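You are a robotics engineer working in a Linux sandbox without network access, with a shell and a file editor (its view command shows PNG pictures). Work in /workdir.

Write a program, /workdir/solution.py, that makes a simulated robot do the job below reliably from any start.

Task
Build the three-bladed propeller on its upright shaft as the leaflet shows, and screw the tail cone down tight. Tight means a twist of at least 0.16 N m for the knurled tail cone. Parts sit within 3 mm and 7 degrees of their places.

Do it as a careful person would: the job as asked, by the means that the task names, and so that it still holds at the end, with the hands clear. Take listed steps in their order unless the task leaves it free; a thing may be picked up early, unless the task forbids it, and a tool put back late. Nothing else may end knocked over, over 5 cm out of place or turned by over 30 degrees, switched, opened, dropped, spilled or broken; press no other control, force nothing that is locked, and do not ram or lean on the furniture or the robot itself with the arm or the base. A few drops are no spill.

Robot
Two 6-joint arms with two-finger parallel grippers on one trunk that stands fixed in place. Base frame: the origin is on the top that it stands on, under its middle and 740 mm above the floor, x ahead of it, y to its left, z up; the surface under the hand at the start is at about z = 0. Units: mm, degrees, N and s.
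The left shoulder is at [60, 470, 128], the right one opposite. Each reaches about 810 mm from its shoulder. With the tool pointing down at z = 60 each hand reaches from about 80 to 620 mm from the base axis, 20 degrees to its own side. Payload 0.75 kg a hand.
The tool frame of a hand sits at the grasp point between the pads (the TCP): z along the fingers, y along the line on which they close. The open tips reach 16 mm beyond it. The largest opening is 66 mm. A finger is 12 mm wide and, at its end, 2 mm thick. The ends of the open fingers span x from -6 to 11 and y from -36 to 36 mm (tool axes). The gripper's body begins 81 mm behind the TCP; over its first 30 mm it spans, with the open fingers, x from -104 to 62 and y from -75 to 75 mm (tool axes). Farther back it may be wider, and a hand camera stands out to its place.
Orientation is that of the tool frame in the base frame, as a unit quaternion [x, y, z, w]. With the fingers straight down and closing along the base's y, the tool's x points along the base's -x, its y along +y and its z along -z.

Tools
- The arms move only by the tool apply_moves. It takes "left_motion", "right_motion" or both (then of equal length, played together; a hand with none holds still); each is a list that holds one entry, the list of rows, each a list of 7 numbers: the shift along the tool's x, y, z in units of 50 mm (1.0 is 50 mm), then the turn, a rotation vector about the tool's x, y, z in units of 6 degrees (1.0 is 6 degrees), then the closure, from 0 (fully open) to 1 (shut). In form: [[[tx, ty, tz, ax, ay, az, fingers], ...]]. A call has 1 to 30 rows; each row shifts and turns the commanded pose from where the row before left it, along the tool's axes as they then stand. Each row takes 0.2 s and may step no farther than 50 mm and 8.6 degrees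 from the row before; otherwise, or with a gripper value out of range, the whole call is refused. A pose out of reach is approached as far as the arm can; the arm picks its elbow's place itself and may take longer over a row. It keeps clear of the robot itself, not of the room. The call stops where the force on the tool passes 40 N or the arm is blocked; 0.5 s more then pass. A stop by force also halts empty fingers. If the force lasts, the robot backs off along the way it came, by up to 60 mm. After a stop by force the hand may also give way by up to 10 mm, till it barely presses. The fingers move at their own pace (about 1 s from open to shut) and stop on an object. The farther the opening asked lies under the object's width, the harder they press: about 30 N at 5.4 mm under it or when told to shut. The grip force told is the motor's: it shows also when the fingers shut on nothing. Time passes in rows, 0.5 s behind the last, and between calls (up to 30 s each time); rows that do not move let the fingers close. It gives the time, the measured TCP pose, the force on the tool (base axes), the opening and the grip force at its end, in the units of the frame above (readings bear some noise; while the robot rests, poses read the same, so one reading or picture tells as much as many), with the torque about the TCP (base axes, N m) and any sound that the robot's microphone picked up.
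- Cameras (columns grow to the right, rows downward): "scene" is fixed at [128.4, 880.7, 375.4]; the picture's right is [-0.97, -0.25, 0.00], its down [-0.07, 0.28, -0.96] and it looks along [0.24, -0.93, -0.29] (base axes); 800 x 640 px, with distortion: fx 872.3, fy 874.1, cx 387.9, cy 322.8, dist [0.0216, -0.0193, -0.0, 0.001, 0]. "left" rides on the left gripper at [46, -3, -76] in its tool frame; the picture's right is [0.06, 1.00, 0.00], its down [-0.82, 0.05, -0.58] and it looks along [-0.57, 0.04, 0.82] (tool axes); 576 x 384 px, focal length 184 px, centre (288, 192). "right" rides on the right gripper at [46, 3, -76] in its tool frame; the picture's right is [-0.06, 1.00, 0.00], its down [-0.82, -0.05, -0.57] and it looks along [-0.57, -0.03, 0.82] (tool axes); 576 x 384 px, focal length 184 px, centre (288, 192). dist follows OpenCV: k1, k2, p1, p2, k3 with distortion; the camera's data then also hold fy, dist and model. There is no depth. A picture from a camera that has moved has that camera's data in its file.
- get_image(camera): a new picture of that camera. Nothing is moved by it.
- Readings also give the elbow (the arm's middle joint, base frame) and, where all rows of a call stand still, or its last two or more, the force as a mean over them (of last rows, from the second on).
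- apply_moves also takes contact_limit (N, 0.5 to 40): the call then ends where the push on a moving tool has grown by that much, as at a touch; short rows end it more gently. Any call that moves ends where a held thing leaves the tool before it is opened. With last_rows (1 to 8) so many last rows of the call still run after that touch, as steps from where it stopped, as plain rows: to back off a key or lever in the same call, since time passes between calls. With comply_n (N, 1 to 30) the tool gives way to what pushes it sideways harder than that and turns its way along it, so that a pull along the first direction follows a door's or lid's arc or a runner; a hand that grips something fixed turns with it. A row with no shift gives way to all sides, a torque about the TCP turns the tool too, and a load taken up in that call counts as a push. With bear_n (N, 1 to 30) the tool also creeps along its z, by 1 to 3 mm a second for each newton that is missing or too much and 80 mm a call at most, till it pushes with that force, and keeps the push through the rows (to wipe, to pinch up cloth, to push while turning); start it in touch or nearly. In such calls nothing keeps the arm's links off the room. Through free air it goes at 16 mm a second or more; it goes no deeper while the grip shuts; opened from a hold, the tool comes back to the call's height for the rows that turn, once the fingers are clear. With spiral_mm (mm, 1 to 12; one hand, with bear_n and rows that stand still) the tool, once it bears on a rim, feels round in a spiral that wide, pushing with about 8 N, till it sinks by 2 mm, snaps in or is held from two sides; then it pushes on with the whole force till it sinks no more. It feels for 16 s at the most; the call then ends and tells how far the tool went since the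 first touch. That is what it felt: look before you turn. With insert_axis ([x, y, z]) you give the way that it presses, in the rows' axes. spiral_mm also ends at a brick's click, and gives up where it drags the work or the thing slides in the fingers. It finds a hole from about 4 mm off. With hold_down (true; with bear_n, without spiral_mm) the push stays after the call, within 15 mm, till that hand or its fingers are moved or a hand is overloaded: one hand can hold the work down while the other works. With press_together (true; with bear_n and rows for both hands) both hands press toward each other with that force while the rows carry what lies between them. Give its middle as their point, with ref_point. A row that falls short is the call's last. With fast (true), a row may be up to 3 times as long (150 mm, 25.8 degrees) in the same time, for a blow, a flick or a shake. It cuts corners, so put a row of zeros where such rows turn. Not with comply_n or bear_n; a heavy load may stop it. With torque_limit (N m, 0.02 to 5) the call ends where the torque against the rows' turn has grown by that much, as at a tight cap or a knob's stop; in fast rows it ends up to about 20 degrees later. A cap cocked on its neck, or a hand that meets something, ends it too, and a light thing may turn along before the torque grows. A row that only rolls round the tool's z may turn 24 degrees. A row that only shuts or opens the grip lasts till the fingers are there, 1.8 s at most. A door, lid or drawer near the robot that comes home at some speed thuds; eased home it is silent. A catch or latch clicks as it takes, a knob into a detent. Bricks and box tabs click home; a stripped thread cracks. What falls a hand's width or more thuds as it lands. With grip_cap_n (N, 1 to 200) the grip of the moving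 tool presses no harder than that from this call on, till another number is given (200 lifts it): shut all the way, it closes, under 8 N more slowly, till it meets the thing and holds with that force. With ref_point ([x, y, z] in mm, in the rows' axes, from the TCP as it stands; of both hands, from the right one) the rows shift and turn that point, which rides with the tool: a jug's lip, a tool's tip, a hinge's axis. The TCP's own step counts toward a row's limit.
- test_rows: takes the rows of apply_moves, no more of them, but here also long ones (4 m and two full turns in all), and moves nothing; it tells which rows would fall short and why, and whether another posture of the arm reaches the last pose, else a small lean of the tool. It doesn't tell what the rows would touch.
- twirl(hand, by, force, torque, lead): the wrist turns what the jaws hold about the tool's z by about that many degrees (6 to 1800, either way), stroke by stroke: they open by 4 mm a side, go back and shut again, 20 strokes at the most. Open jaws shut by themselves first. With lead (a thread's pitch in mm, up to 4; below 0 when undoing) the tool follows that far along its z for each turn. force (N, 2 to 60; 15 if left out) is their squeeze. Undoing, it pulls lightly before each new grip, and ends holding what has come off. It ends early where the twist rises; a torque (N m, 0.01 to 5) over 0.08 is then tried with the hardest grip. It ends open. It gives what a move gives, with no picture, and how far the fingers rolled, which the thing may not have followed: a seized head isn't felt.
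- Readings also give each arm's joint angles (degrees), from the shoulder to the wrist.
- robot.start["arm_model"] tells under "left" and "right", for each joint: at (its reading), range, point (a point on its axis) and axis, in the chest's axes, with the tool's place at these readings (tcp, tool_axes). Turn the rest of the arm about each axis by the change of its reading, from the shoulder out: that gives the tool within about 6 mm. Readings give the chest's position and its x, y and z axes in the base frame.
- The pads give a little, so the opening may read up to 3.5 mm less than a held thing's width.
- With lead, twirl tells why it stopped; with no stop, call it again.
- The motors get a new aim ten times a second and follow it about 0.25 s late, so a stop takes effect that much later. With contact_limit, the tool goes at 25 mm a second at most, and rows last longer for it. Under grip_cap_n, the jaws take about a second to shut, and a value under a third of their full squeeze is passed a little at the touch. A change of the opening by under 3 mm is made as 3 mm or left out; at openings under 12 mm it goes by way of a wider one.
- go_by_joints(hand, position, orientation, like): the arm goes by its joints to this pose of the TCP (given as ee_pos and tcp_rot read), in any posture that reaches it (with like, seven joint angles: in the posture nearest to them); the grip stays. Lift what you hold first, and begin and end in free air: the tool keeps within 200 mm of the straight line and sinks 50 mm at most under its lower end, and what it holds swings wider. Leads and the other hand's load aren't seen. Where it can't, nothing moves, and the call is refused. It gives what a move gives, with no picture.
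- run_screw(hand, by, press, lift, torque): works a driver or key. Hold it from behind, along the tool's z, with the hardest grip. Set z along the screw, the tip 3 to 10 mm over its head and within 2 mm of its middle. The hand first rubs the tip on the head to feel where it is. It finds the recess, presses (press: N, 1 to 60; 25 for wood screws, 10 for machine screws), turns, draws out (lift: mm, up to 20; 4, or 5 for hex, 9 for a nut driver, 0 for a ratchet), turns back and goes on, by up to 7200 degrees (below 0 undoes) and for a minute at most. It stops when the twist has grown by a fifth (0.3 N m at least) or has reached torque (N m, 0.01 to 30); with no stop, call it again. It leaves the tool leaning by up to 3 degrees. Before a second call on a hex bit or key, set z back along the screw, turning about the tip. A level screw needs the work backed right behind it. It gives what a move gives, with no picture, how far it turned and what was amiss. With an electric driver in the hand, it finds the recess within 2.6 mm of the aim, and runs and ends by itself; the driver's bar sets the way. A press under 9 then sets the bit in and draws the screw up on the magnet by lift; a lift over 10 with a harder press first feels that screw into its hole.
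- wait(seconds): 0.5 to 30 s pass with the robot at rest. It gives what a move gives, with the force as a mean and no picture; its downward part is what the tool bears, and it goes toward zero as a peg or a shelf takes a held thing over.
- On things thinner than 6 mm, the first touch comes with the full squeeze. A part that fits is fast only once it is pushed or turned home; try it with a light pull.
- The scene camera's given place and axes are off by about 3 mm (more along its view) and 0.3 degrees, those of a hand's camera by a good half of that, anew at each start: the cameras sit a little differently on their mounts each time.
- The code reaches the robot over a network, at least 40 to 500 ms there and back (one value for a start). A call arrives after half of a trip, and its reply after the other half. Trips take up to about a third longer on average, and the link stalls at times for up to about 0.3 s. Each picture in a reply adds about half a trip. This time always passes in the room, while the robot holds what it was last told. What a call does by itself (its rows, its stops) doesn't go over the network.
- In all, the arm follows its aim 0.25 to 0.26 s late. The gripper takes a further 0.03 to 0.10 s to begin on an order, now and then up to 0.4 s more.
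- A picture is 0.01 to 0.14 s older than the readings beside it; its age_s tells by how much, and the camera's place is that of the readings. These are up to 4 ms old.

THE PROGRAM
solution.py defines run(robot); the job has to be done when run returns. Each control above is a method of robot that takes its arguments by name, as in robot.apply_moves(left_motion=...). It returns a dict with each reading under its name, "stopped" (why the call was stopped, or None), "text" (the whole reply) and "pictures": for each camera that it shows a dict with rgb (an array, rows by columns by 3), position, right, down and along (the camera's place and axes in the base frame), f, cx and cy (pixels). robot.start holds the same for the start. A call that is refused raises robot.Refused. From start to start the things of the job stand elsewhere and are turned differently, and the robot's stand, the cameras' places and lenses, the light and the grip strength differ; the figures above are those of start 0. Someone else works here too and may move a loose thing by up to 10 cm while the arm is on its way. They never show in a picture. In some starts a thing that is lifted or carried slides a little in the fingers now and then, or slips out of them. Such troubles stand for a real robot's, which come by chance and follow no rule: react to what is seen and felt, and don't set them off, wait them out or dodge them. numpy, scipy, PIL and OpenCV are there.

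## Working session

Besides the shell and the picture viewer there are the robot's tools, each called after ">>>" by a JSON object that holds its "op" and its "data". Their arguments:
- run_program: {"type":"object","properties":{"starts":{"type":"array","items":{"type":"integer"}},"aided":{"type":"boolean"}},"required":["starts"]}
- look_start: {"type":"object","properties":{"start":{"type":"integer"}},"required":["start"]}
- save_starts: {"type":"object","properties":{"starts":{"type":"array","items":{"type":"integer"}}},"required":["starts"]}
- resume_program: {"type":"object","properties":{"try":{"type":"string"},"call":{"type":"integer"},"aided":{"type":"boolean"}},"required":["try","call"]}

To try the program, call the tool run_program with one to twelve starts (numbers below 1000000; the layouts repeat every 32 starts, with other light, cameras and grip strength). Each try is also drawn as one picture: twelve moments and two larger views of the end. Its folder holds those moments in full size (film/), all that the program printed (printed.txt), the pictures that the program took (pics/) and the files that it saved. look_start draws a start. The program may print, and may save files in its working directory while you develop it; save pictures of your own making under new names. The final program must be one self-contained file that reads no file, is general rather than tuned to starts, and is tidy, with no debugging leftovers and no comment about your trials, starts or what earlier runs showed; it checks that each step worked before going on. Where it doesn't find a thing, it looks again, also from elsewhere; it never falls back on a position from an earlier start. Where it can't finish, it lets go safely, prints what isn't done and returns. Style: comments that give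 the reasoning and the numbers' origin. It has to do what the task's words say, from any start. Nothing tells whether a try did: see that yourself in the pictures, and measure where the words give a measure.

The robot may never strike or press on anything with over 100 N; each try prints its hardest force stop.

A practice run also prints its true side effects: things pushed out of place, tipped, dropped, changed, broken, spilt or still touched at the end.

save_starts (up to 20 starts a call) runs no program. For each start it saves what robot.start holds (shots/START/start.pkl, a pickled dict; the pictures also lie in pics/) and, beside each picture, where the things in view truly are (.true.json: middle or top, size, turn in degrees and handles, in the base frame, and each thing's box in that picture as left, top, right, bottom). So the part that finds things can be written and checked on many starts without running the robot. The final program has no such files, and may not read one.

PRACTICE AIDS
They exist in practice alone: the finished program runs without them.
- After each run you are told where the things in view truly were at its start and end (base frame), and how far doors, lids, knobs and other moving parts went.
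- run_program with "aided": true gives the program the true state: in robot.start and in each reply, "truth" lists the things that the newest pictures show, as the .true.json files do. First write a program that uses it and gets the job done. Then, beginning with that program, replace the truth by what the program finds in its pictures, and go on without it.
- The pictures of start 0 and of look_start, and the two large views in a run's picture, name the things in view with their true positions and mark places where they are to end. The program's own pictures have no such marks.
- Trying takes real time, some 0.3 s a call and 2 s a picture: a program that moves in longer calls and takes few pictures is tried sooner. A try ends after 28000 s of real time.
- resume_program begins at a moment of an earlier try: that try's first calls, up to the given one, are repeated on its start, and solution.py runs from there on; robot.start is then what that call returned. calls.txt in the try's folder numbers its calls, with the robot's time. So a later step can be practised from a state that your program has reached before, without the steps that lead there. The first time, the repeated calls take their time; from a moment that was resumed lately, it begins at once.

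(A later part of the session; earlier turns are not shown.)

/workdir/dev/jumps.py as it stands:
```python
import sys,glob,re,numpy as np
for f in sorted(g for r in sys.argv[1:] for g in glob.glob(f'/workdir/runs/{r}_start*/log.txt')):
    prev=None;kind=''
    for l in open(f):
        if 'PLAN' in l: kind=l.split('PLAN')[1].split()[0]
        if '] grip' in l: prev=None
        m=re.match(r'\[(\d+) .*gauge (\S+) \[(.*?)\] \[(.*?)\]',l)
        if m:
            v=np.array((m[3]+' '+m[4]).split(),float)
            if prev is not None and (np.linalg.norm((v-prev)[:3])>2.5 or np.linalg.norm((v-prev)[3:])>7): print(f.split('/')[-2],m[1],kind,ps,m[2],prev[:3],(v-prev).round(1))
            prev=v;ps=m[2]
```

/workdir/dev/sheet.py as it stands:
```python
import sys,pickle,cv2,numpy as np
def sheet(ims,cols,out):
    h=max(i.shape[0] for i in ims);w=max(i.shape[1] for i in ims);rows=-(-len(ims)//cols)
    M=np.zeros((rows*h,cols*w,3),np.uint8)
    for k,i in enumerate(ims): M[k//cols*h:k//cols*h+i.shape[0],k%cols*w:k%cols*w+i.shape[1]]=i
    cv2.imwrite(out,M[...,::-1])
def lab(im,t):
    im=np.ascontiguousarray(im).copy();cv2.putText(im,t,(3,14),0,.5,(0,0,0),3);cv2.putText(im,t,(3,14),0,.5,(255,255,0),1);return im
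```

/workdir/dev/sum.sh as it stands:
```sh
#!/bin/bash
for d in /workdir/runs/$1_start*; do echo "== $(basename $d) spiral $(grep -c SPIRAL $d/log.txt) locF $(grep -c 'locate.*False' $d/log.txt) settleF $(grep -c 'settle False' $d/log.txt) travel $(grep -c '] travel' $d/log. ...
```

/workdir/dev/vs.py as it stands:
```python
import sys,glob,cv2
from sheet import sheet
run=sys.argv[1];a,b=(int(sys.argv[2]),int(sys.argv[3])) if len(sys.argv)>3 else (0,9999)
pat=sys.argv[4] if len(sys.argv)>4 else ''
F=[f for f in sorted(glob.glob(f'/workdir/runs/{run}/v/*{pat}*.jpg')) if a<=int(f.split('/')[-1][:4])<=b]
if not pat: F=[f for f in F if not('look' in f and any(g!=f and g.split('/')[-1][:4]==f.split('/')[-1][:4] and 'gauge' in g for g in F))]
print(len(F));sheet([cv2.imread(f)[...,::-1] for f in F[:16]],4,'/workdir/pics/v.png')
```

>>> {"op": "run_program", "data": {"starts": [11,13,14,15,16,17,18,19,20,21,22,23]}}

```text
start 11: the program ran to its end; ended at 917 s after 568 calls; force stops 0; side effects: none; picture: runs/028_start11/film.png
truly, at the start (base frame, mm): flanged stern bearing middle [197.0, 42.0, 26.0], turned -96.0 degrees; red thrust washer middle [220.0, 130.0, 22.0], turned -90.0 degrees; dowelled hub half middle [308.0, 81.0, 27.0], turned -90.0 degrees; propeller vane middle [243.0, -260.0, 18.0], turned -6.0 degrees; propeller vane middle [395.0, 179.0, 18.0], turned 53.0 degrees; propeller vane middle [397.0, -244.0, 18.0], turned -108.0 degrees; toothed hub half middle [370.0, -59.0, 22.0], turned 90.0 degrees; knurled tail cone middle [379.0, 56.0, 26.0], turned -163.0 degrees; blue shaft block middle [270.0, -75.0, 64.0], turned -90.0 degrees; propeller board middle [295.0, -75.0, 18.0], turned -90.0 degrees; propeller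 leaflet middle [561.0, 0.0, 133.0], turned -88.0 degrees; yellow duster middle [279.0, 406.0, 13.0], its own corners [[166.0, 330.0, 1.0], [383.0, 336.0, 1.0], [379.0, 491.0, 1.0], [178.0, 490.0, 1.0]], 40% lying open
truly, at the end (base frame, mm): flanged stern bearing middle [270.0, -75.0, 52.0], turned -113.0 degrees; dowelled hub half middle [270.0, -75.0, 81.0], turned -90.0 degrees; propeller vane middle [311.0, -52.0, 85.0], turned 29.0 degrees; propeller vane middle [270.0, -122.0, 85.0], turned -90.0 degrees; propeller vane middle [230.0, -51.0, 85.0], turned 149.0 degrees; toothed hub half middle [270.0, -75.0, 92.0], turned 149.0 degrees; knurled tail cone middle [270.0, -75.0, 122.0], turned 18.0 degrees; yellow duster middle [279.0, 406.0, 13.0], its own corners [[166.0, 330.0, 1.0], [383.0, 336.0, 1.0], [379.0, 491.0, 1.0], [178.0, 490.0, 1.0]], 40% lying open; propeller board middle [295.0, -75.0, 18.0], turned -90.0 degrees; blue shaft block middle [270.0, -75.0, 64.0], turned -90.0 degrees; propeller leaflet middle [561.0, 0.0, 133.0], turned -88.0 degrees
Starting over on a part: the toothed half has moved
BUILT

start 13: the program ran to its end; ended at 898 s after 590 calls; force stops 0; side effects: none; picture: runs/028_start13/film.png
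truly, at the start (base frame, mm): flanged stern bearing middle [304.0, 338.0, 26.0], turned -63.0 degrees; red thrust washer middle [270.0, 280.0, 22.0], turned -90.0 degrees; dowelled hub half middle [430.0, 166.0, 23.0], turned 6.0 degrees; propeller vane middle [221.0, 104.0, 16.0], turned -96.0 degrees; propeller vane middle [332.0, -132.0, 18.0], turned 83.0 degrees; propeller vane middle [431.0, 63.0, 18.0], turned 177.0 degrees; toothed hub half middle [443.0, 294.0, 22.0], turned -161.0 degrees; knurled tail cone middle [377.0, 308.0, 26.0], turned 90.0 degrees; blue shaft block middle [320.0, 75.0, 64.0], turned -90.0 degrees; propeller board middle [345.0, 75.0, 18.0], turned -90.0 degrees; yellow duster middle [329.0, 556.0, 13.0], its own corners [[216.0, 480.0, 1.0], [433.0, 486.0, 1.0], [429.0, 641.0, 1.0], [228.0, 640.0, 1.0]], 40% lying open; propeller leaflet middle [611.0, 86.0, 133.0], turned -94.0 degrees
truly, at the end (base frame, mm): flanged stern bearing middle [321.0, 74.0, 52.0], turned -89.0 degrees; red thrust washer middle [321.0, 74.0, 68.0], turned -102.0 degrees; dowelled hub half middle [321.0, 74.0, 81.0], turned 29.0 degrees; propeller vane middle [320.0, 27.0, 85.0], turned -91.0 degrees; propeller vane middle [362.0, 97.0, 85.0], turned 29.0 degrees; propeller vane middle [280.0, 98.0, 85.0], turned 149.0 degrees; toothed hub half middle [321.0, 74.0, 92.0], turned 150.0 degrees; knurled tail cone middle [320.0, 74.0, 122.0], turned -90.0 degrees; yellow duster middle [329.0, 556.0, 13.0], its own corners [[216.0, 480.0, 1.0], [433.0, 486.0, 1.0], [429.0, 641.0, 1.0], [228.0, 640.0, 1.0]], 40% lying open; propeller leaflet middle [611.0, 86.0, 133.0], turned -94.0 degrees; blue shaft block middle [320.0, 74.0, 64.0], turned -90.0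 degrees; propeller board middle [345.0, 74.0, 18.0], turned -90.0 degrees
BUILT

start 14: the program ran to its end; ended at 1074 s after 634 calls; force stops 0; side effects: none; picture: runs/028_start14/film.png
truly, at the start (base frame, mm): flanged stern bearing middle [342.0, -24.0, 26.0], turned 75.0 degrees; red thrust washer middle [270.0, 280.0, 22.0], turned -90.0 degrees; dowelled hub half middle [454.0, -14.0, 23.0], turned 38.0 degrees; propeller vane middle [298.0, -107.0, 18.0], turned 168.0 degrees; propeller vane middle [376.0, -200.0, 16.0], turned -167.0 degrees; propeller vane middle [452.0, 160.0, 15.0], turned -177.0 degrees; toothed hub half middle [461.0, 82.0, 22.0], turned -96.0 degrees; knurled tail cone middle [440.0, 250.0, 26.0], turned -86.0 degrees; blue shaft block middle [320.0, 75.0, 64.0], turned -90.0 degrees; propeller board middle [345.0, 75.0, 18.0], turned -90.0 degrees; propeller leaflet middle [616.0, 183.0, 133.0], turned -89.0 degrees
truly, at the end (base frame, mm): flanged stern bearing middle [321.0, 74.0, 52.0], turned 74.0 degrees; red thrust washer middle [321.0, 73.0, 68.0], turned -100.0 degrees; dowelled hub half middle [321.0, 73.0, 81.0], turned 31.0 degrees; propeller vane middle [361.0, 97.0, 85.0], turned 31.0 degrees; propeller vane middle [322.0, 27.0, 85.0], turned -89.0 degrees; propeller vane middle [280.0, 96.0, 85.0], turned 151.0 degrees; toothed hub half middle [321.0, 73.0, 92.0], turned -90.0 degrees; knurled tail cone middle [321.0, 74.0, 122.0], turned -87.0 degrees; yellow duster middle [328.0, 556.0, 13.0], its own corners [[216.0, 480.0, 1.0], [433.0, 486.0, 1.0], [429.0, 641.0, 1.0], [228.0, 640.0, 1.0]], 40% lying open; propeller leaflet middle [616.0, 183.0, 133.0], turned -89.0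 degrees; blue shaft block middle [321.0, 74.0, 64.0], turned -90.0 degrees; propeller board middle [346.0, 74.0, 18.0], turned -90.0 degrees
Starting over on a part: the dowelled half has slipped
Starting over on a part: stopped in row 5 (left hand): the held thing left the tool
BUILT

start 15: the program ran to its end; ended at 1081 s after 633 calls; force stops 0; side effects: none; picture: runs/028_start15/film.png
truly, at the start (base frame, mm): flanged stern bearing middle [228.0, 231.0, 26.0], turned -29.0 degrees; red thrust washer middle [270.0, 180.0, 22.0], turned -90.0 degrees; dowelled hub half middle [436.0, -39.0, 23.0], turned 54.0 degrees; propeller vane middle [191.0, -243.0, 6.0], turned 107.0 degrees; propeller vane middle [343.0, -197.0, 30.0], turned -90.0 degrees; propeller vane middle [440.0, 48.0, 18.0], turned 154.0 degrees; toothed hub half middle [478.0, 197.0, 18.0], turned -7.0 degrees; knurled tail cone middle [418.0, 131.0, 26.0], turned 98.0 degrees; blue shaft block middle [320.0, -25.0, 64.0], turned -90.0 degrees; propeller board middle [345.0, -25.0, 18.0], turned -90.0 degrees; yellow duster middle [329.0, 456.0, 13.0], its own corners [[216.0, 380.0, 1.0], [433.0, 386.0, 1.0], [429.0, 541.0, 1.0], [228.0, 540.0, 1.0]], 40% lying open; propeller leaflet middle [621.0, -33.0, 133.0], turned -91.0 degrees
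truly, at the end (base frame, mm): flanged stern bearing middle [321.0, -23.0, 52.0], turned -38.0 degrees; dowelled hub half middle [321.0, -23.0, 81.0], turned 31.0 degrees; propeller vane middle [362.0, 1.0, 85.0], turned 30.0 degrees; propeller vane middle [321.0, -70.0, 85.0], turned -89.0 degrees; propeller vane middle [280.0, 0.0, 85.0], turned 151.0 degrees; toothed hub half middle [321.0, -23.0, 92.0], turned -90.0 degrees; knurled tail cone middle [321.0, -23.0, 122.0], turned -163.0 degrees; yellow duster middle [329.0, 456.0, 13.0], its own corners [[216.0, 380.0, 1.0], [433.0, 386.0, 1.0], [429.0, 541.0, 1.0], [228.0, 540.0, 1.0]], 40% lying open; red tape gun middle [344.0, 729.0, 29.0], turned 10.0 degrees; propeller leaflet middle [621.0, -33.0, 133.0], turned -91.0 degrees; blue shaft block middle [321.0, -23.0, 64.0], turned -90.0 degrees
Starting over on a part: the cone has moved
Starting over on a part: the cone has moved
BUILT

start 16: the program ran to its end; ended at 847 s after 547 calls; force stops 0; side effects: none; picture: runs/028_start16/film.png
truly, at the start (base frame, mm): flanged stern bearing middle [264.0, 223.0, 26.0], turned -171.0 degrees; red thrust washer middle [270.0, 280.0, 22.0], turned -90.0 degrees; dowelled hub half middle [424.0, 141.0, 23.0], turned 115.0 degrees; propeller vane middle [173.0, 65.0, 6.0], turned 75.0 degrees; propeller vane middle [316.0, -198.0, 16.0], turned -170.0 degrees; propeller vane middle [441.0, -15.0, 18.0], turned -36.0 degrees; toothed hub half middle [382.0, 300.0, 22.0], turned -157.0 degrees; knurled tail cone middle [484.0, 236.0, 16.0], turned -160.0 degrees; blue shaft block middle [320.0, 75.0, 64.0], turned -90.0 degrees; propeller board middle [345.0, 75.0, 18.0],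 turned -90.0 degrees; propeller leaflet middle [626.0, 86.0, 133.0], turned -89.0 degrees; yellow duster middle [328.0, 556.0, 13.0], its own corners [[216.0, 480.0, 1.0], [433.0, 486.0, 1.0], [429.0, 641.0, 1.0], [228.0, 640.0, 1.0]], 40% lying open
truly, at the end (base frame, mm): flanged stern bearing middle [321.0, 74.0, 52.0], turned -163.0 degrees; red thrust washer middle [321.0, 74.0, 68.0], turned -102.0 degrees; dowelled hub half middle [321.0, 74.0, 81.0], turned 150.0 degrees; propeller vane middle [280.0, 98.0, 85.0], turned 149.0 degrees; propeller vane middle [362.0, 97.0, 85.0], turned 28.0 degrees; propeller vane middle [321.0, 28.0, 85.0], turned -90.0 degrees; toothed hub half middle [321.0, 74.0, 92.0], turned 150.0 degrees; knurled tail cone middle [321.0, 74.0, 122.0], turned -124.0 degrees; yellow duster middle [328.0, 556.0, 13.0], its own corners [[216.0, 480.0, 1.0], [433.0, 486.0, 1.0], [429.0, 641.0, 1.0], [228.0, 640.0, 1.0]], 40% lying open; propeller leaflet middle [626.0, 86.0, 133.0], turned -89.0 degrees; blue shaft block middle [321.0, 74.0, 64.0], turned -90.0 degrees; propeller board middle [346.0, 74.0, 18.0], turned -90.0 degrees
Starting over on a part: stopped in row 6 (left hand): the held thing left the tool
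BUILT

start 17: the program ran to its end; ended at 875 s after 538 calls; force stops 0; side effects: none; picture: runs/028_start17/film.png
truly, at the start (base frame, mm): flanged stern bearing middle [342.0, 275.0, 26.0], turned 98.0 degrees; red thrust washer middle [270.0, 230.0, 22.0], turned -90.0 degrees; dowelled hub half middle [435.0, 105.0, 23.0], turned 81.0 degrees; propeller vane middle [264.0, -189.0, 18.0], turned -104.0 degrees; propeller vane middle [423.0, -242.0, 16.0], turned -28.0 degrees; propeller vane middle [450.0, -146.0, 17.0], turned 2.0 degrees; toothed hub half middle [408.0, 234.0, 22.0], turned 7.0 degrees; knurled tail cone middle [454.0, -33.0, 26.0], turned -45.0 degrees; blue shaft block middle [320.0, 25.0, 64.0], turned -90.0 degrees; propeller board middle [345.0, 25.0, 18.0], turned -90.0 degrees; propeller leaflet middle [621.0, 33.0, 133.0], turned -93.0 degrees; yellow duster middle [329.0, 506.0, 13.0], its own corners [[216.0, 430.0, 1.0], [433.0, 436.0, 1.0], [429.0, 591.0, 1.0], [228.0, 590.0, 1.0]], 40% lying open
truly, at the end (base frame, mm): flanged stern bearing middle [320.0, 26.0, 52.0], turned 77.0 degrees; dowelled hub half middle [320.0, 26.0, 81.0], turned 31.0 degrees; propeller vane middle [320.0, -21.0, 85.0], turned -90.0 degrees; propeller vane middle [360.0, 50.0, 85.0], turned 31.0 degrees; propeller vane middle [279.0, 48.0, 85.0], turned 151.0 degrees; toothed hub half middle [320.0, 26.0, 92.0], turned 31.0 degrees; knurled tail cone middle [320.0, 26.0, 122.0], turned 116.0 degrees; yellow duster middle [329.0, 506.0, 13.0], its own corners [[216.0, 430.0, 1.0], [433.0, 436.0, 1.0], [429.0, 591.0, 1.0], [228.0, 590.0, 1.0]], 40% lying open; red tape gun middle [344.0, 779.0, 29.0], turned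 10.0 degrees; propeller leaflet middle [621.0, 33.0, 133.0], turned -93.0 degrees; blue shaft block middle [320.0, 26.0, 64.0], turned -90.0 degrees
BUILT

start 18: the program ran to its end; ended at 991 s after 622 calls; force stops 0; side effects: none; picture: runs/028_start18/film.png
truly, at the start (base frame, mm): flanged stern bearing middle [188.0, 187.0, 14.0], turned -80.0 degrees; red thrust washer middle [270.0, 180.0, 22.0], turned -90.0 degrees; dowelled hub half middle [460.0, 7.0, 23.0], turned 103.0 degrees; propeller vane middle [183.0, -64.0, 6.0], turned -128.0 degrees; propeller vane middle [313.0, -218.0, 18.0], turned 131.0 degrees; propeller vane middle [457.0, -224.0, 18.0], turned 113.0 degrees; toothed hub half middle [402.0, 101.0, 22.0], turned 174.0 degrees; knurled tail cone middle [455.0, -120.0, 26.0], turned -17.0 degrees; blue shaft block middle [320.0, -25.0, 64.0], turned -90.0 degrees; propeller board middle [345.0, -25.0, 18.0], turned -90.0 degrees; propeller leaflet middle [613.0, -28.0, 133.0], turned -91.0 degrees; yellow duster middle [328.0, 456.0, 13.0], its own corners [[216.0, 380.0, 1.0], [433.0, 386.0, 1.0], [429.0, 541.0, 1.0], [228.0, 540.0, 1.0]], 40% lying open
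truly, at the end (base frame, mm): flanged stern bearing middle [321.0, -23.0, 52.0], turned 75.0 degrees; dowelled hub half middle [321.0, -23.0, 81.0], turned 151.0 degrees; propeller vane middle [322.0, -70.0, 85.0], turned -89.0 degrees; propeller vane middle [280.0, -1.0, 85.0], turned 152.0 degrees; propeller vane middle [361.0, 1.0, 85.0], turned 32.0 degrees; toothed hub half middle [321.0, -23.0, 92.0], turned 152.0 degrees; knurled tail cone middle [321.0, -23.0, 122.0], turned 88.0 degrees; propeller leaflet middle [613.0, -28.0, 133.0], turned -91.0 degrees; blue shaft block middle [321.0, -23.0, 64.0], turned -90.0 degrees
BUILT

start 19: the program ran to its end; ended at 1020 s after 531 calls; force stops 0; side effects: none; picture: runs/028_start19/film.png
truly, at the start (base frame, mm): flanged stern bearing middle [232.0, 88.0, 26.0], turned 176.0 degrees; red thrust washer middle [270.0, 180.0, 22.0], turned -90.0 degrees; dowelled hub half middle [442.0, -107.0, 23.0], turned 165.0 degrees; propeller vane middle [170.0, -15.0, 6.0], turned 123.0 degrees; propeller vane middle [347.0, -219.0, 18.0], turned -64.0 degrees; propeller vane middle [460.0, -242.0, 17.0], turned 28.0 degrees; toothed hub half middle [442.0, 192.0, 22.0], turned 81.0 degrees; knurled tail cone middle [443.0, -1.0, 26.0], turned 67.0 degrees; blue shaft block middle [320.0, -25.0, 64.0], turned -90.0 degrees; propeller board middle [345.0, -25.0, 18.0], turned -90.0 degrees; propeller leaflet middle [619.0, -10.0, 133.0], turned -89.0 degrees; yellow duster middle [328.0, 456.0, 13.0], its own corners [[216.0, 380.0, 1.0], [433.0, 386.0, 1.0], [429.0, 541.0, 1.0], [228.0, 540.0, 1.0]], 40% lying open
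truly, at the end (base frame, mm): flanged stern bearing middle [321.0, -24.0, 52.0], turned 176.0 degrees; red thrust washer middle [321.0, -24.0, 68.0], turned -101.0 degrees; dowelled hub half middle [321.0, -24.0, 81.0], turned 151.0 degrees; propeller vane middle [280.0, -1.0, 85.0], turned 151.0 degrees; propeller vane middle [322.0, -71.0, 85.0], turned -89.0 degrees; propeller vane middle [361.0, 0.0, 85.0], turned 31.0 degrees; toothed hub half middle [321.0, -24.0, 92.0], turned 31.0 degrees; knurled tail cone middle [321.0, -24.0, 122.0], turned 82.0 degrees; propeller leaflet middle [619.0, -10.0, 133.0], turned -89.0 degrees; blue shaft block middle [321.0, -24.0, 64.0], turned -90.0 degrees; propeller board middle [345.0, -24.0, 18.0], turned -90.0 degrees
BUILT

start 20: the program ran to its end; ended at 1010 s after 589 calls; force stops 0; side effects: none; picture: runs/028_start20/film.png
truly, at the start (base frame, mm): flanged stern bearing middle [270.0, 105.0, 26.0], turned -90.0 degrees; red thrust washer middle [270.0, 180.0, 22.0], turned -90.0 degrees; dowelled hub half middle [431.0, -33.0, 23.0], turned 158.0 degrees; propeller vane middle [171.0, -32.0, 6.0], turned 106.0 degrees; propeller vane middle [342.0, -230.0, 18.0], turned 167.0 degrees; propeller vane middle [463.0, 75.0, 16.0], turned -8.0 degrees; toothed hub half middle [399.0, 199.0, 22.0], turned -1.0 degrees; knurled tail cone middle [503.0, 159.0, 14.0], turned 8.0 degrees; blue shaft block middle [320.0, -25.0, 64.0], turned -90.0 degrees; propeller board middle [345.0, -25.0, 18.0], turned -90.0 degrees; yellow duster middle [328.0, 456.0, 13.0], its own corners [[216.0, 380.0, 1.0], [433.0, 386.0, 1.0], [429.0, 541.0, 1.0], [228.0, 540.0, 1.0]], 40% lying open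; propeller leaflet middle [621.0, -61.0, 133.0], turned -92.0 degrees
truly, at the end (base frame, mm): flanged stern bearing middle [321.0, -25.0, 52.0], turned -94.0 degrees; dowelled hub half middle [321.0, -26.0, 81.0], turned 150.0 degrees; propeller vane middle [362.0, -2.0, 85.0], turned 30.0 degrees; propeller vane middle [321.0, -73.0, 85.0], turned -90.0 degrees; propeller vane middle [280.0, -2.0, 85.0], turned 150.0 degrees; toothed hub half middle [321.0, -26.0, 92.0], turned -90.0 degrees; knurled tail cone middle [321.0, -26.0, 122.0], turned -23.0 degrees; propeller leaflet middle [621.0, -61.0, 133.0], turned -92.0 degrees; blue shaft block middle [321.0, -26.0, 64.0], turned -91.0 degrees; propeller board middle [345.0, -25.0, 18.0], turned -90.0 degrees
Starting over on a part: the dowelled half has slipped
BUILT

start 21: the program ran to its end; ended at 964 s after 560 calls; force stops 0; side effects: none; picture: runs/028_start21/film.png
truly, at the start (base frame, mm): flanged stern bearing middle [362.0, 210.0, 20.0], turned -71.0 degrees; red thrust washer middle [220.0, 130.0, 22.0], turned -90.0 degrees; dowelled hub half middle [435.0, 2.0, 18.0], turned -11.0 degrees; propeller vane middle [123.0, -147.0, 6.0], turned -59.0 degrees; propeller vane middle [293.0, -247.0, 30.0], turned -90.0 degrees; propeller vane middle [410.0, -117.0, 16.0], turned -145.0 degrees; toothed hub half middle [372.0, 102.0, 22.0], turned 164.0 degrees; knurled tail cone middle [444.0, 94.0, 14.0], turned 101.0 degrees; blue shaft block middle [270.0, -75.0, 64.0], turned -90.0 degrees; propeller board middle [295.0, -75.0, 18.0], turned -90.0 degrees; propeller leaflet middle [575.0, -75.0, 133.0], turned -90.0 degrees; yellow duster middle [279.0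, 406.0, 13.0], its own corners [[166.0, 330.0, 1.0], [383.0, 336.0, 1.0], [379.0, 491.0, 1.0], [178.0, 490.0, 1.0]], 40% lying open
truly, at the end (base frame, mm): flanged stern bearing middle [271.0, -78.0, 52.0], turned 165.0 degrees; red thrust washer middle [271.0, -77.0, 68.0], turned -48.0 degrees; dowelled hub half middle [271.0, -77.0, 81.0], turned -90.0 degrees; propeller vane middle [312.0, -54.0, 85.0], turned 29.0 degrees; propeller vane middle [271.0, -124.0, 85.0], turned -90.0 degrees; propeller vane middle [230.0, -53.0, 85.0], turned 149.0 degrees; toothed hub half middle [271.0, -78.0, 92.0], turned 149.0 degrees; knurled tail cone middle [271.0, -77.0, 122.0], turned 17.0 degrees; yellow duster middle [279.0, 406.0, 13.0], its own corners [[166.0, 330.0, 1.0], [383.0, 336.0, 1.0], [379.0, 491.0, 1.0], [178.0, 490.0, 1.0]], 40% lying open; propeller leaflet middle [575.0, -75.0, 133.0], turned -90.0 degrees; blue shaft block middle [271.0, -77.0, 64.0], turned -91.0 degrees; propeller board middle [295.0, -76.0, 18.0], turned -90.0 degrees
BUILT

start 22: the program ran to its end; ended at 966 s after 614 calls; force stops 0; side effects: none; picture: runs/028_start22/film.png
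truly, at the start (base frame, mm): flanged stern bearing middle [301.0, 204.0, 26.0], turned -157.0 degrees; red thrust washer middle [270.0, 280.0, 22.0], turned -90.0 degrees; dowelled hub half middle [479.0, 291.0, 20.0], turned 27.0 degrees; propeller vane middle [214.0, -164.0, 13.0], turned 11.0 degrees; propeller vane middle [343.0, -97.0, 30.0], turned -90.0 degrees; propeller vane middle [467.0, 24.0, 15.0], turned -12.0 degrees; toothed hub half middle [360.0, 290.0, 22.0], turned -90.0 degrees; knurled tail cone middle [512.0, 174.0, 14.0], turned 2.0 degrees; blue shaft block middle [320.0, 75.0, 64.0], turned -90.0 degrees; propeller board middle [345.0, 75.0, 18.0], turned -90.0 degrees; yellow duster middle [329.0, 556.0, 13.0], its own corners [[216.0, 480.0, 1.0], [433.0, 486.0, 1.0], [429.0, 641.0, 1.0], [228.0, 640.0, 1.0]], 40% lying open
truly, at the end (base frame, mm): flanged stern bearing middle [321.0, 73.0, 52.0], turned -166.0 degrees; red thrust washer middle [321.0, 73.0, 68.0], turned -99.0 degrees; dowelled hub half middle [321.0, 74.0, 81.0], turned 30.0 degrees; propeller vane middle [280.0, 97.0, 85.0], turned 150.0 degrees; propeller vane middle [320.0, 27.0, 85.0], turned -90.0 degrees; propeller vane middle [361.0, 97.0, 85.0], turned 30.0 degrees; toothed hub half middle [321.0, 73.0, 92.0], turned -90.0 degrees; knurled tail cone middle [321.0, 74.0, 122.0], turned -100.0 degrees; yellow duster middle [329.0, 556.0, 13.0], its own corners [[216.0, 480.0, 1.0], [433.0, 486.0, 1.0], [429.0, 641.0, 1.0], [228.0, 640.0, 1.0]], 40% lying open; blue shaft block middle [321.0, 74.0, 64.0], turned -90.0 degrees; propeller board middle [345.0, 74.0, 18.0], turned -90.0 degrees; propeller leaflet middle [625.0, 44.0, 133.0], turned -90.0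 degrees
Starting over on a part: stopped in row 9 (left hand): the held thing left the tool
BUILT

start 23: the program ran to its end; ended at 911 s after 559 calls; force stops 0; side effects: none; picture: runs/028_start23/film.png
truly, at the start (base frame, mm): flanged stern bearing middle [296.0, 157.0, 26.0], turned 73.0 degrees; red thrust washer middle [270.0, 230.0, 22.0], turned -90.0 degrees; dowelled hub half middle [436.0, 24.0, 23.0], turned -121.0 degrees; propeller vane middle [204.0, -156.0, 9.0], turned 88.0 degrees; propeller vane middle [343.0, -147.0, 30.0], turned -90.0 degrees; propeller vane middle [416.0, -186.0, 18.0], turned -109.0 degrees; toothed hub half middle [447.0, 249.0, 22.0], turned -176.0 degrees; knurled tail cone middle [451.0, -38.0, 26.0], turned 50.0 degrees; blue shaft block middle [320.0, 25.0, 64.0], turned -90.0 degrees; propeller board middle [345.0, 25.0, 18.0], turned -90.0 degrees; propeller leaflet middle [612.0, 60.0, 133.0], turned -91.0 degrees; yellow duster middle [329.0, 506.0, 13.0], its own corners [[216.0, 430.0, 1.0], [433.0, 436.0, 1.0], [429.0, 591.0, 1.0], [228.0, 590.0, 1.0]], 40% lying open
truly, at the end (base frame, mm): flanged stern bearing middle [321.0, 24.0, 52.0], turned 62.0 degrees; red thrust washer middle [321.0, 24.0, 68.0], turned -99.0 degrees; dowelled hub half middle [321.0, 24.0, 81.0], turned -90.0 degrees; propeller vane middle [280.0, 48.0, 85.0], turned 150.0 degrees; propeller vane middle [321.0, -23.0, 84.0], turned -90.0 degrees; propeller vane middle [362.0, 47.0, 85.0], turned 29.0 degrees; toothed hub half middle [321.0, 24.0, 92.0], turned 150.0 degrees; knurled tail cone middle [321.0, 24.0, 122.0], turned -112.0 degrees; yellow duster middle [329.0, 506.0, 13.0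], its own corners [[216.0, 430.0, 1.0], [433.0, 436.0, 1.0], [429.0, 591.0, 1.0], [228.0, 590.0, 1.0]], 40% lying open; propeller leaflet middle [612.0, 60.0, 133.0], turned -91.0 degrees; red tape gun middle [344.0, 779.0, 29.0], turned 10.0 degrees; blue shaft block middle [321.0, 24.0, 64.0], turned -90.0 degrees
BUILT
```

```bash
cd /workdir; mkdir -p bak/c6b && cp src/* bak/c6b/; dev/sum.sh 028; python dev/jumps.py 028
```

```text
== 028_start11 spiral 0 locF 0 settleF 6 travel 0 setdown 1 wall 2689 cpu 78
[322 473s] TROUBLE the toothed half has moved
[556 895s] snug 0.329 roll -148.4
== 028_start13 spiral 0 locF 0 settleF 15 travel 1 setdown 1 wall 2775 cpu 73
[579 882s] snug 0.332 roll -137.3
== 028_start14 spiral 0 locF 0 settleF 7 travel 0 setdown 1 wall 3285 cpu 105
[164 263s] TROUBLE the dowelled half has slipped
[166 276s] PUT ASIDE
[169 284s] STOP stopped in row 5 (left hand): the held thing left the tool; the commanded pose is now the measured one []
[169 284s] TROUBLE stopped in row 5 (left hand): the held thing left the tool
[171 288s] PUT ASIDE
[623 1055s] snug 0.369 roll -149.7
== 028_start15 spiral 0 locF 0 settleF 5 travel 0 setdown 1 wall 3029 cpu 99
[422 677s] TROUBLE the cone has moved
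[469 677s] TROUBLE the cone has moved
[621 1058s] snug 0.338 roll -147.8
== 028_start16 spiral 0 locF 0 settleF 5 travel 1 setdown 1 wall 2607 cpu 84
[44 82s] STOP stopped in row 6 (left hand): the held thing left the tool; the commanded pose is now the measured one []
[44 82s] TROUBLE stopped in row 6 (left hand): the held thing left the tool
[536 830s] snug 0.325 roll -141.1
== 028_start17 spiral 1 locF 0 settleF 11 travel 1 setdown 1 wall 2649 cpu 72
[303 474s] STOP stopped in row 3 (right hand): it sank and bears again, or is held from two sides; the commanded pose is now the m
[527 858s] snug 0.334 roll -143.9
== 028_start18 spiral 0 locF 0 settleF 8 travel 0 setdown 2 wall 3090 cpu 99
[610 969s] snug 0.341 roll -148.9
== 028_start19 spiral 0 locF 0 settleF 7 travel 0 setdown 1 wall 2991 cpu 75
[519 995s] snug 0.339 roll -147.8
== 028_start20 spiral 0 locF 0 settleF 12 travel 0 setdown 1 wall 2906 cpu 96
[154 249s] TROUBLE the dowelled half has slipped
[156 260s] PUT ASIDE
[577 988s] snug 0.356 roll -150.5
== 028_start21 spiral 0 locF 0 settleF 5 travel 0 setdown 2 wall 2782 cpu 92
[548 942s] snug 0.360 roll -146.0
== 028_start22 spiral 0 locF 2 settleF 14 travel 1 setdown 2 wall 2985 cpu 104
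[226 350s] STOP stopped in row 9 (left hand): the held thing left the tool; the commanded pose is now the measured one []
[226 350s] TROUBLE stopped in row 9 (left hand): the held thing left the tool
[603 948s] snug 0.400 roll -145.9
== 028_start23 spiral 0 locF 0 settleF 9 travel 1 setdown 2 wall 2769 cpu 94
[548 894s] snug 0.346 roll -148.9
028_start13 90 washer 0.64 0.68 [ 3.5  0.1 11.8] [ 0.8  0.  -2.1  0.2  7.9  0. ]
028_start14 144 dowelled 0.22 0.28 [ 5.5  1.4 19.7] [ 5.  -1.5  4.2  2.4 16.9 -6.5]
028_start14 372 vane 0.57 0.62 [ 4.9 -0.1 13.9] [-2.7 -0.2  3.8  0.9 -2.  -0.1]
028_start14 390 vane 0.55 0.64 [ 1.6 -1.3 17.9] [ 3.5  1.1 -3.9 -1.8  2.5  1.8]
028_start16 364 toothed 0.73 0.68 [ 3.5  0.  22.4] [ 2.2  0.1 -2.2 -0.2  3.1 -0.6]
028_start20 311 vane 0.72 0.66 [ 5.7  0.1 13.1] [ 1.4  0.  -2.3 -0.1  1.2  0.3]
028_start22 104 washer 0.79 0.81 [ 3.  -0.  13.2] [ 0.6  0.  -1.9 -0.3 11.5  0. ]
028_start22 106 washer 0.81 0.74 [ 3.6 -0.  11.3] [-0.9  0.   2.3  0.  -8.8  0.1]
```

```bash
cd /workdir && seg(){ awk -F'[][ ]' -v a=$2 -v b=$3 '$2>=a && $2<=b' runs/$1/log.txt | cut -c1-130; echo; }; seg 028_start14 120 215; seg 028_start20 125 200; python dev/vs.py 028_start14 130 186 gauge; cp pics/v.png pics/v2.png; python dev/vs.py 028_start20 130 175
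```

```text
[123 198s] sight dowelled half 0.88 [456.5 -18.4  12.4] tilt 2.0 xhead 157.8 zhead 135
[124 198s] === PLAN dowelled half left cost 2.4 at [457. -18.  12.] lean 12 grip 10
[131 226s] grip left 0 -> 25.65 33.2
[133 226s] gauge 0.48 [ 6.1  0.1 19.3] [0. 0. 0.]
[133 226s] picked True lean 12 grip 11
[133 226s] start_on
[136 226s] gauge 0.46 [ 6.2  0.1 19.3] [0.6 0.2 0.1]
[139 226s] gauge 0.22 [ 5.5  1.4 19.7] [ 1.  -1.   3.3]
[139 226s] miss [ 1.7 -1.1 50.4 -0.8 -0.7 -3. ]
[144 226s] gauge 0.28 [10.5 -0.1 23.9] [ 3.4 15.9 -3.2]
[144 226s] miss [-2.7  2.9 45.6 13.9  9.5  5.7]
[147 226s] gauge 0.30 [10.3 -0.3 23.6] [ 5.5 15.7 -0.9]
[147 226s] miss [ 0.3 -1.2 52.2 -0.9  0.9 -2.7]
[150 226s] gauge 0.30 [10.3 -0.1 23.7] [ 4.7 15.7 -1.4]
[150 226s] miss [ 1.4 -0.3 51.7 -0.8  0.6  0.5]
[151 256s] miss [ 0.6 -0.1 51.3 -0.7  0.6  0.5]
[152 258s] miss [ 0.6 -0.3 48.8 -0.4  0.8  0.5]
[153 259s] miss [ 1.2 -1.2 48.3 -0.4  0.8  0.5]
[154 260s] miss [ 1.6 -2.3 47.7 -0.4  0.6  0.6]
[155 261s] miss [ 1.6 -3.  47.6 -0.5  0.7  0.5]
[156 263s] miss [ 2.  -3.5 47.  -0.4  0.6  0.6]
[157 263s] gauge 0.19 [11.1  1.3 24.3] [-0.2 16.4  0.1]
[157 263s] miss [ 3.8 -2.8 46.4  1.8 -3.8  0.8]
[164 263s] TROUBLE the dowelled half has slipped
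[164 263s] RECOVER dowelled half 0
[164 263s] CHECKPOINT 164 recover
[166 276s] PUT ASIDE
[169 284s] STOP stopped in row 5 (left hand): the held thing left the tool; the commanded pose is now the measured one []
[169 284s] TROUBLE stopped in row 5 (left hand): the held thing left the tool
[169 284s] RECOVER dowelled half 1
[169 284s] CHECKPOINT 169 recover
[171 288s] PUT ASIDE
[185 288s] on_stack dowelled half 0.15 [  3.4  -3.    9.4 -11.   -5.6  39.5]
[185 288s] stack []
[210 288s] stock board [322.  71.] leaflet [ -0.02 525.58]
[210 288s]     vane 1.08 [ 407.3 -197.8   23.9] tilt 49.7 xhead -166.9 zhead -92
[210 288s]     toothed half 1.05 [463.3  78.1  12.1] tilt 0.7 xhead -86.2 zhead -26
[210 288s]     vane 1.02 [485.2 156.5  14.9] tilt 30.2 xhead -177.8 zhead -88
[210 288s]     vane 0.92 [ 329.6 -117.6   22.4] tilt 19.0 xhead 168.3 zhead -126
[210 288s]     dowelled half 0.69 [188.  -41.6   1.3] tilt 0.5 xhead -97.8 zhead 85
[210 288s]     cone 0.63 [451.7 260.9  29.7] tilt 104.5 xhead 60.2 zhead -121
[210 288s] CHECKPOINT 210 dowelled half
[212 288s] === PLAN dowelled half left cost 0.5 at [188. -42.   1.] lean 1 grip 0

[126 200s] on_stack washer 0.76 [ 0.1 -0.1  0.7 -2.3 -0.6 -0. ]
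[126 200s] stack [('wash', True)]
[126 200s] CHECKPOINT 126 dowelled half
[128 200s] === PLAN dowelled half right cost 2.1 at [432. -27.  12.] lean 2 grip 0
[132 200s] sight dowelled half 1.01 [431.7 -26.1  12.5] tilt 0.8 xhead 38.2 zhead -170
[133 200s] === PLAN dowelled half right cost 1.2 at [432. -26.  13.] lean 1 grip 0
[142 240s] settle False [ 1.1 -1.2  1.7 -0.   0.1 -0. ]
[149 249s] grip right 0 -> 25.7 27.3
[151 249s] gauge 0.56 [ 2.8  0.  19.4] [0. 0. 0.]
[151 249s] picked True lean 1 grip 0
[151 249s] start_on
[154 249s] TROUBLE the dowelled half has slipped
[154 249s] RECOVER dowelled half 0
[154 249s] CHECKPOINT 154 recover
[156 260s] PUT ASIDE
[169 260s] on_stack dowelled half 0.13 [ 1.5 -0.9  8.9 -4.  -3.8  2.9]
[169 260s] stack []
[194 260s] stock board [320. -18.] leaflet [  0.04 529.28]
[194 260s]     toothed half 1.15 [399.3 205.6  12.6] tilt 0.3 xhead -120.8 zhead 49
[194 260s]     vane 1.06 [435.5  85.4  24. ] tilt 36.1 xhead -7.8 zhead 59
[194 260s]     vane 0.93 [ 371.9 -230.7   22.2] tilt 17.1 xhead 166.9 zhead -132
[194 260s]     vane 0.93 [179.9 -54.2  10.3] tilt 19.1 xhead 106.2 zhead 173
[194 260s]     cone 0.80 [512.9 148.9  20.8] tilt 107.4 xhead -63.8 zhead 117
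[194 260s]     dowelled half 0.77 [180.2  86.3   1.2] tilt 0.9 xhead -67.8 zhead -87
[194 260s] CHECKPOINT 194 dowelled half
[196 260s] === PLAN dowelled half right cost 0.6 at [180.  86.   1.] lean 1 grip 0
[200 260s] sight dowelled half 1.02 [179.8  85.9   1.1] tilt 0.6 xhead -67.6 zhead -179

7
18
```

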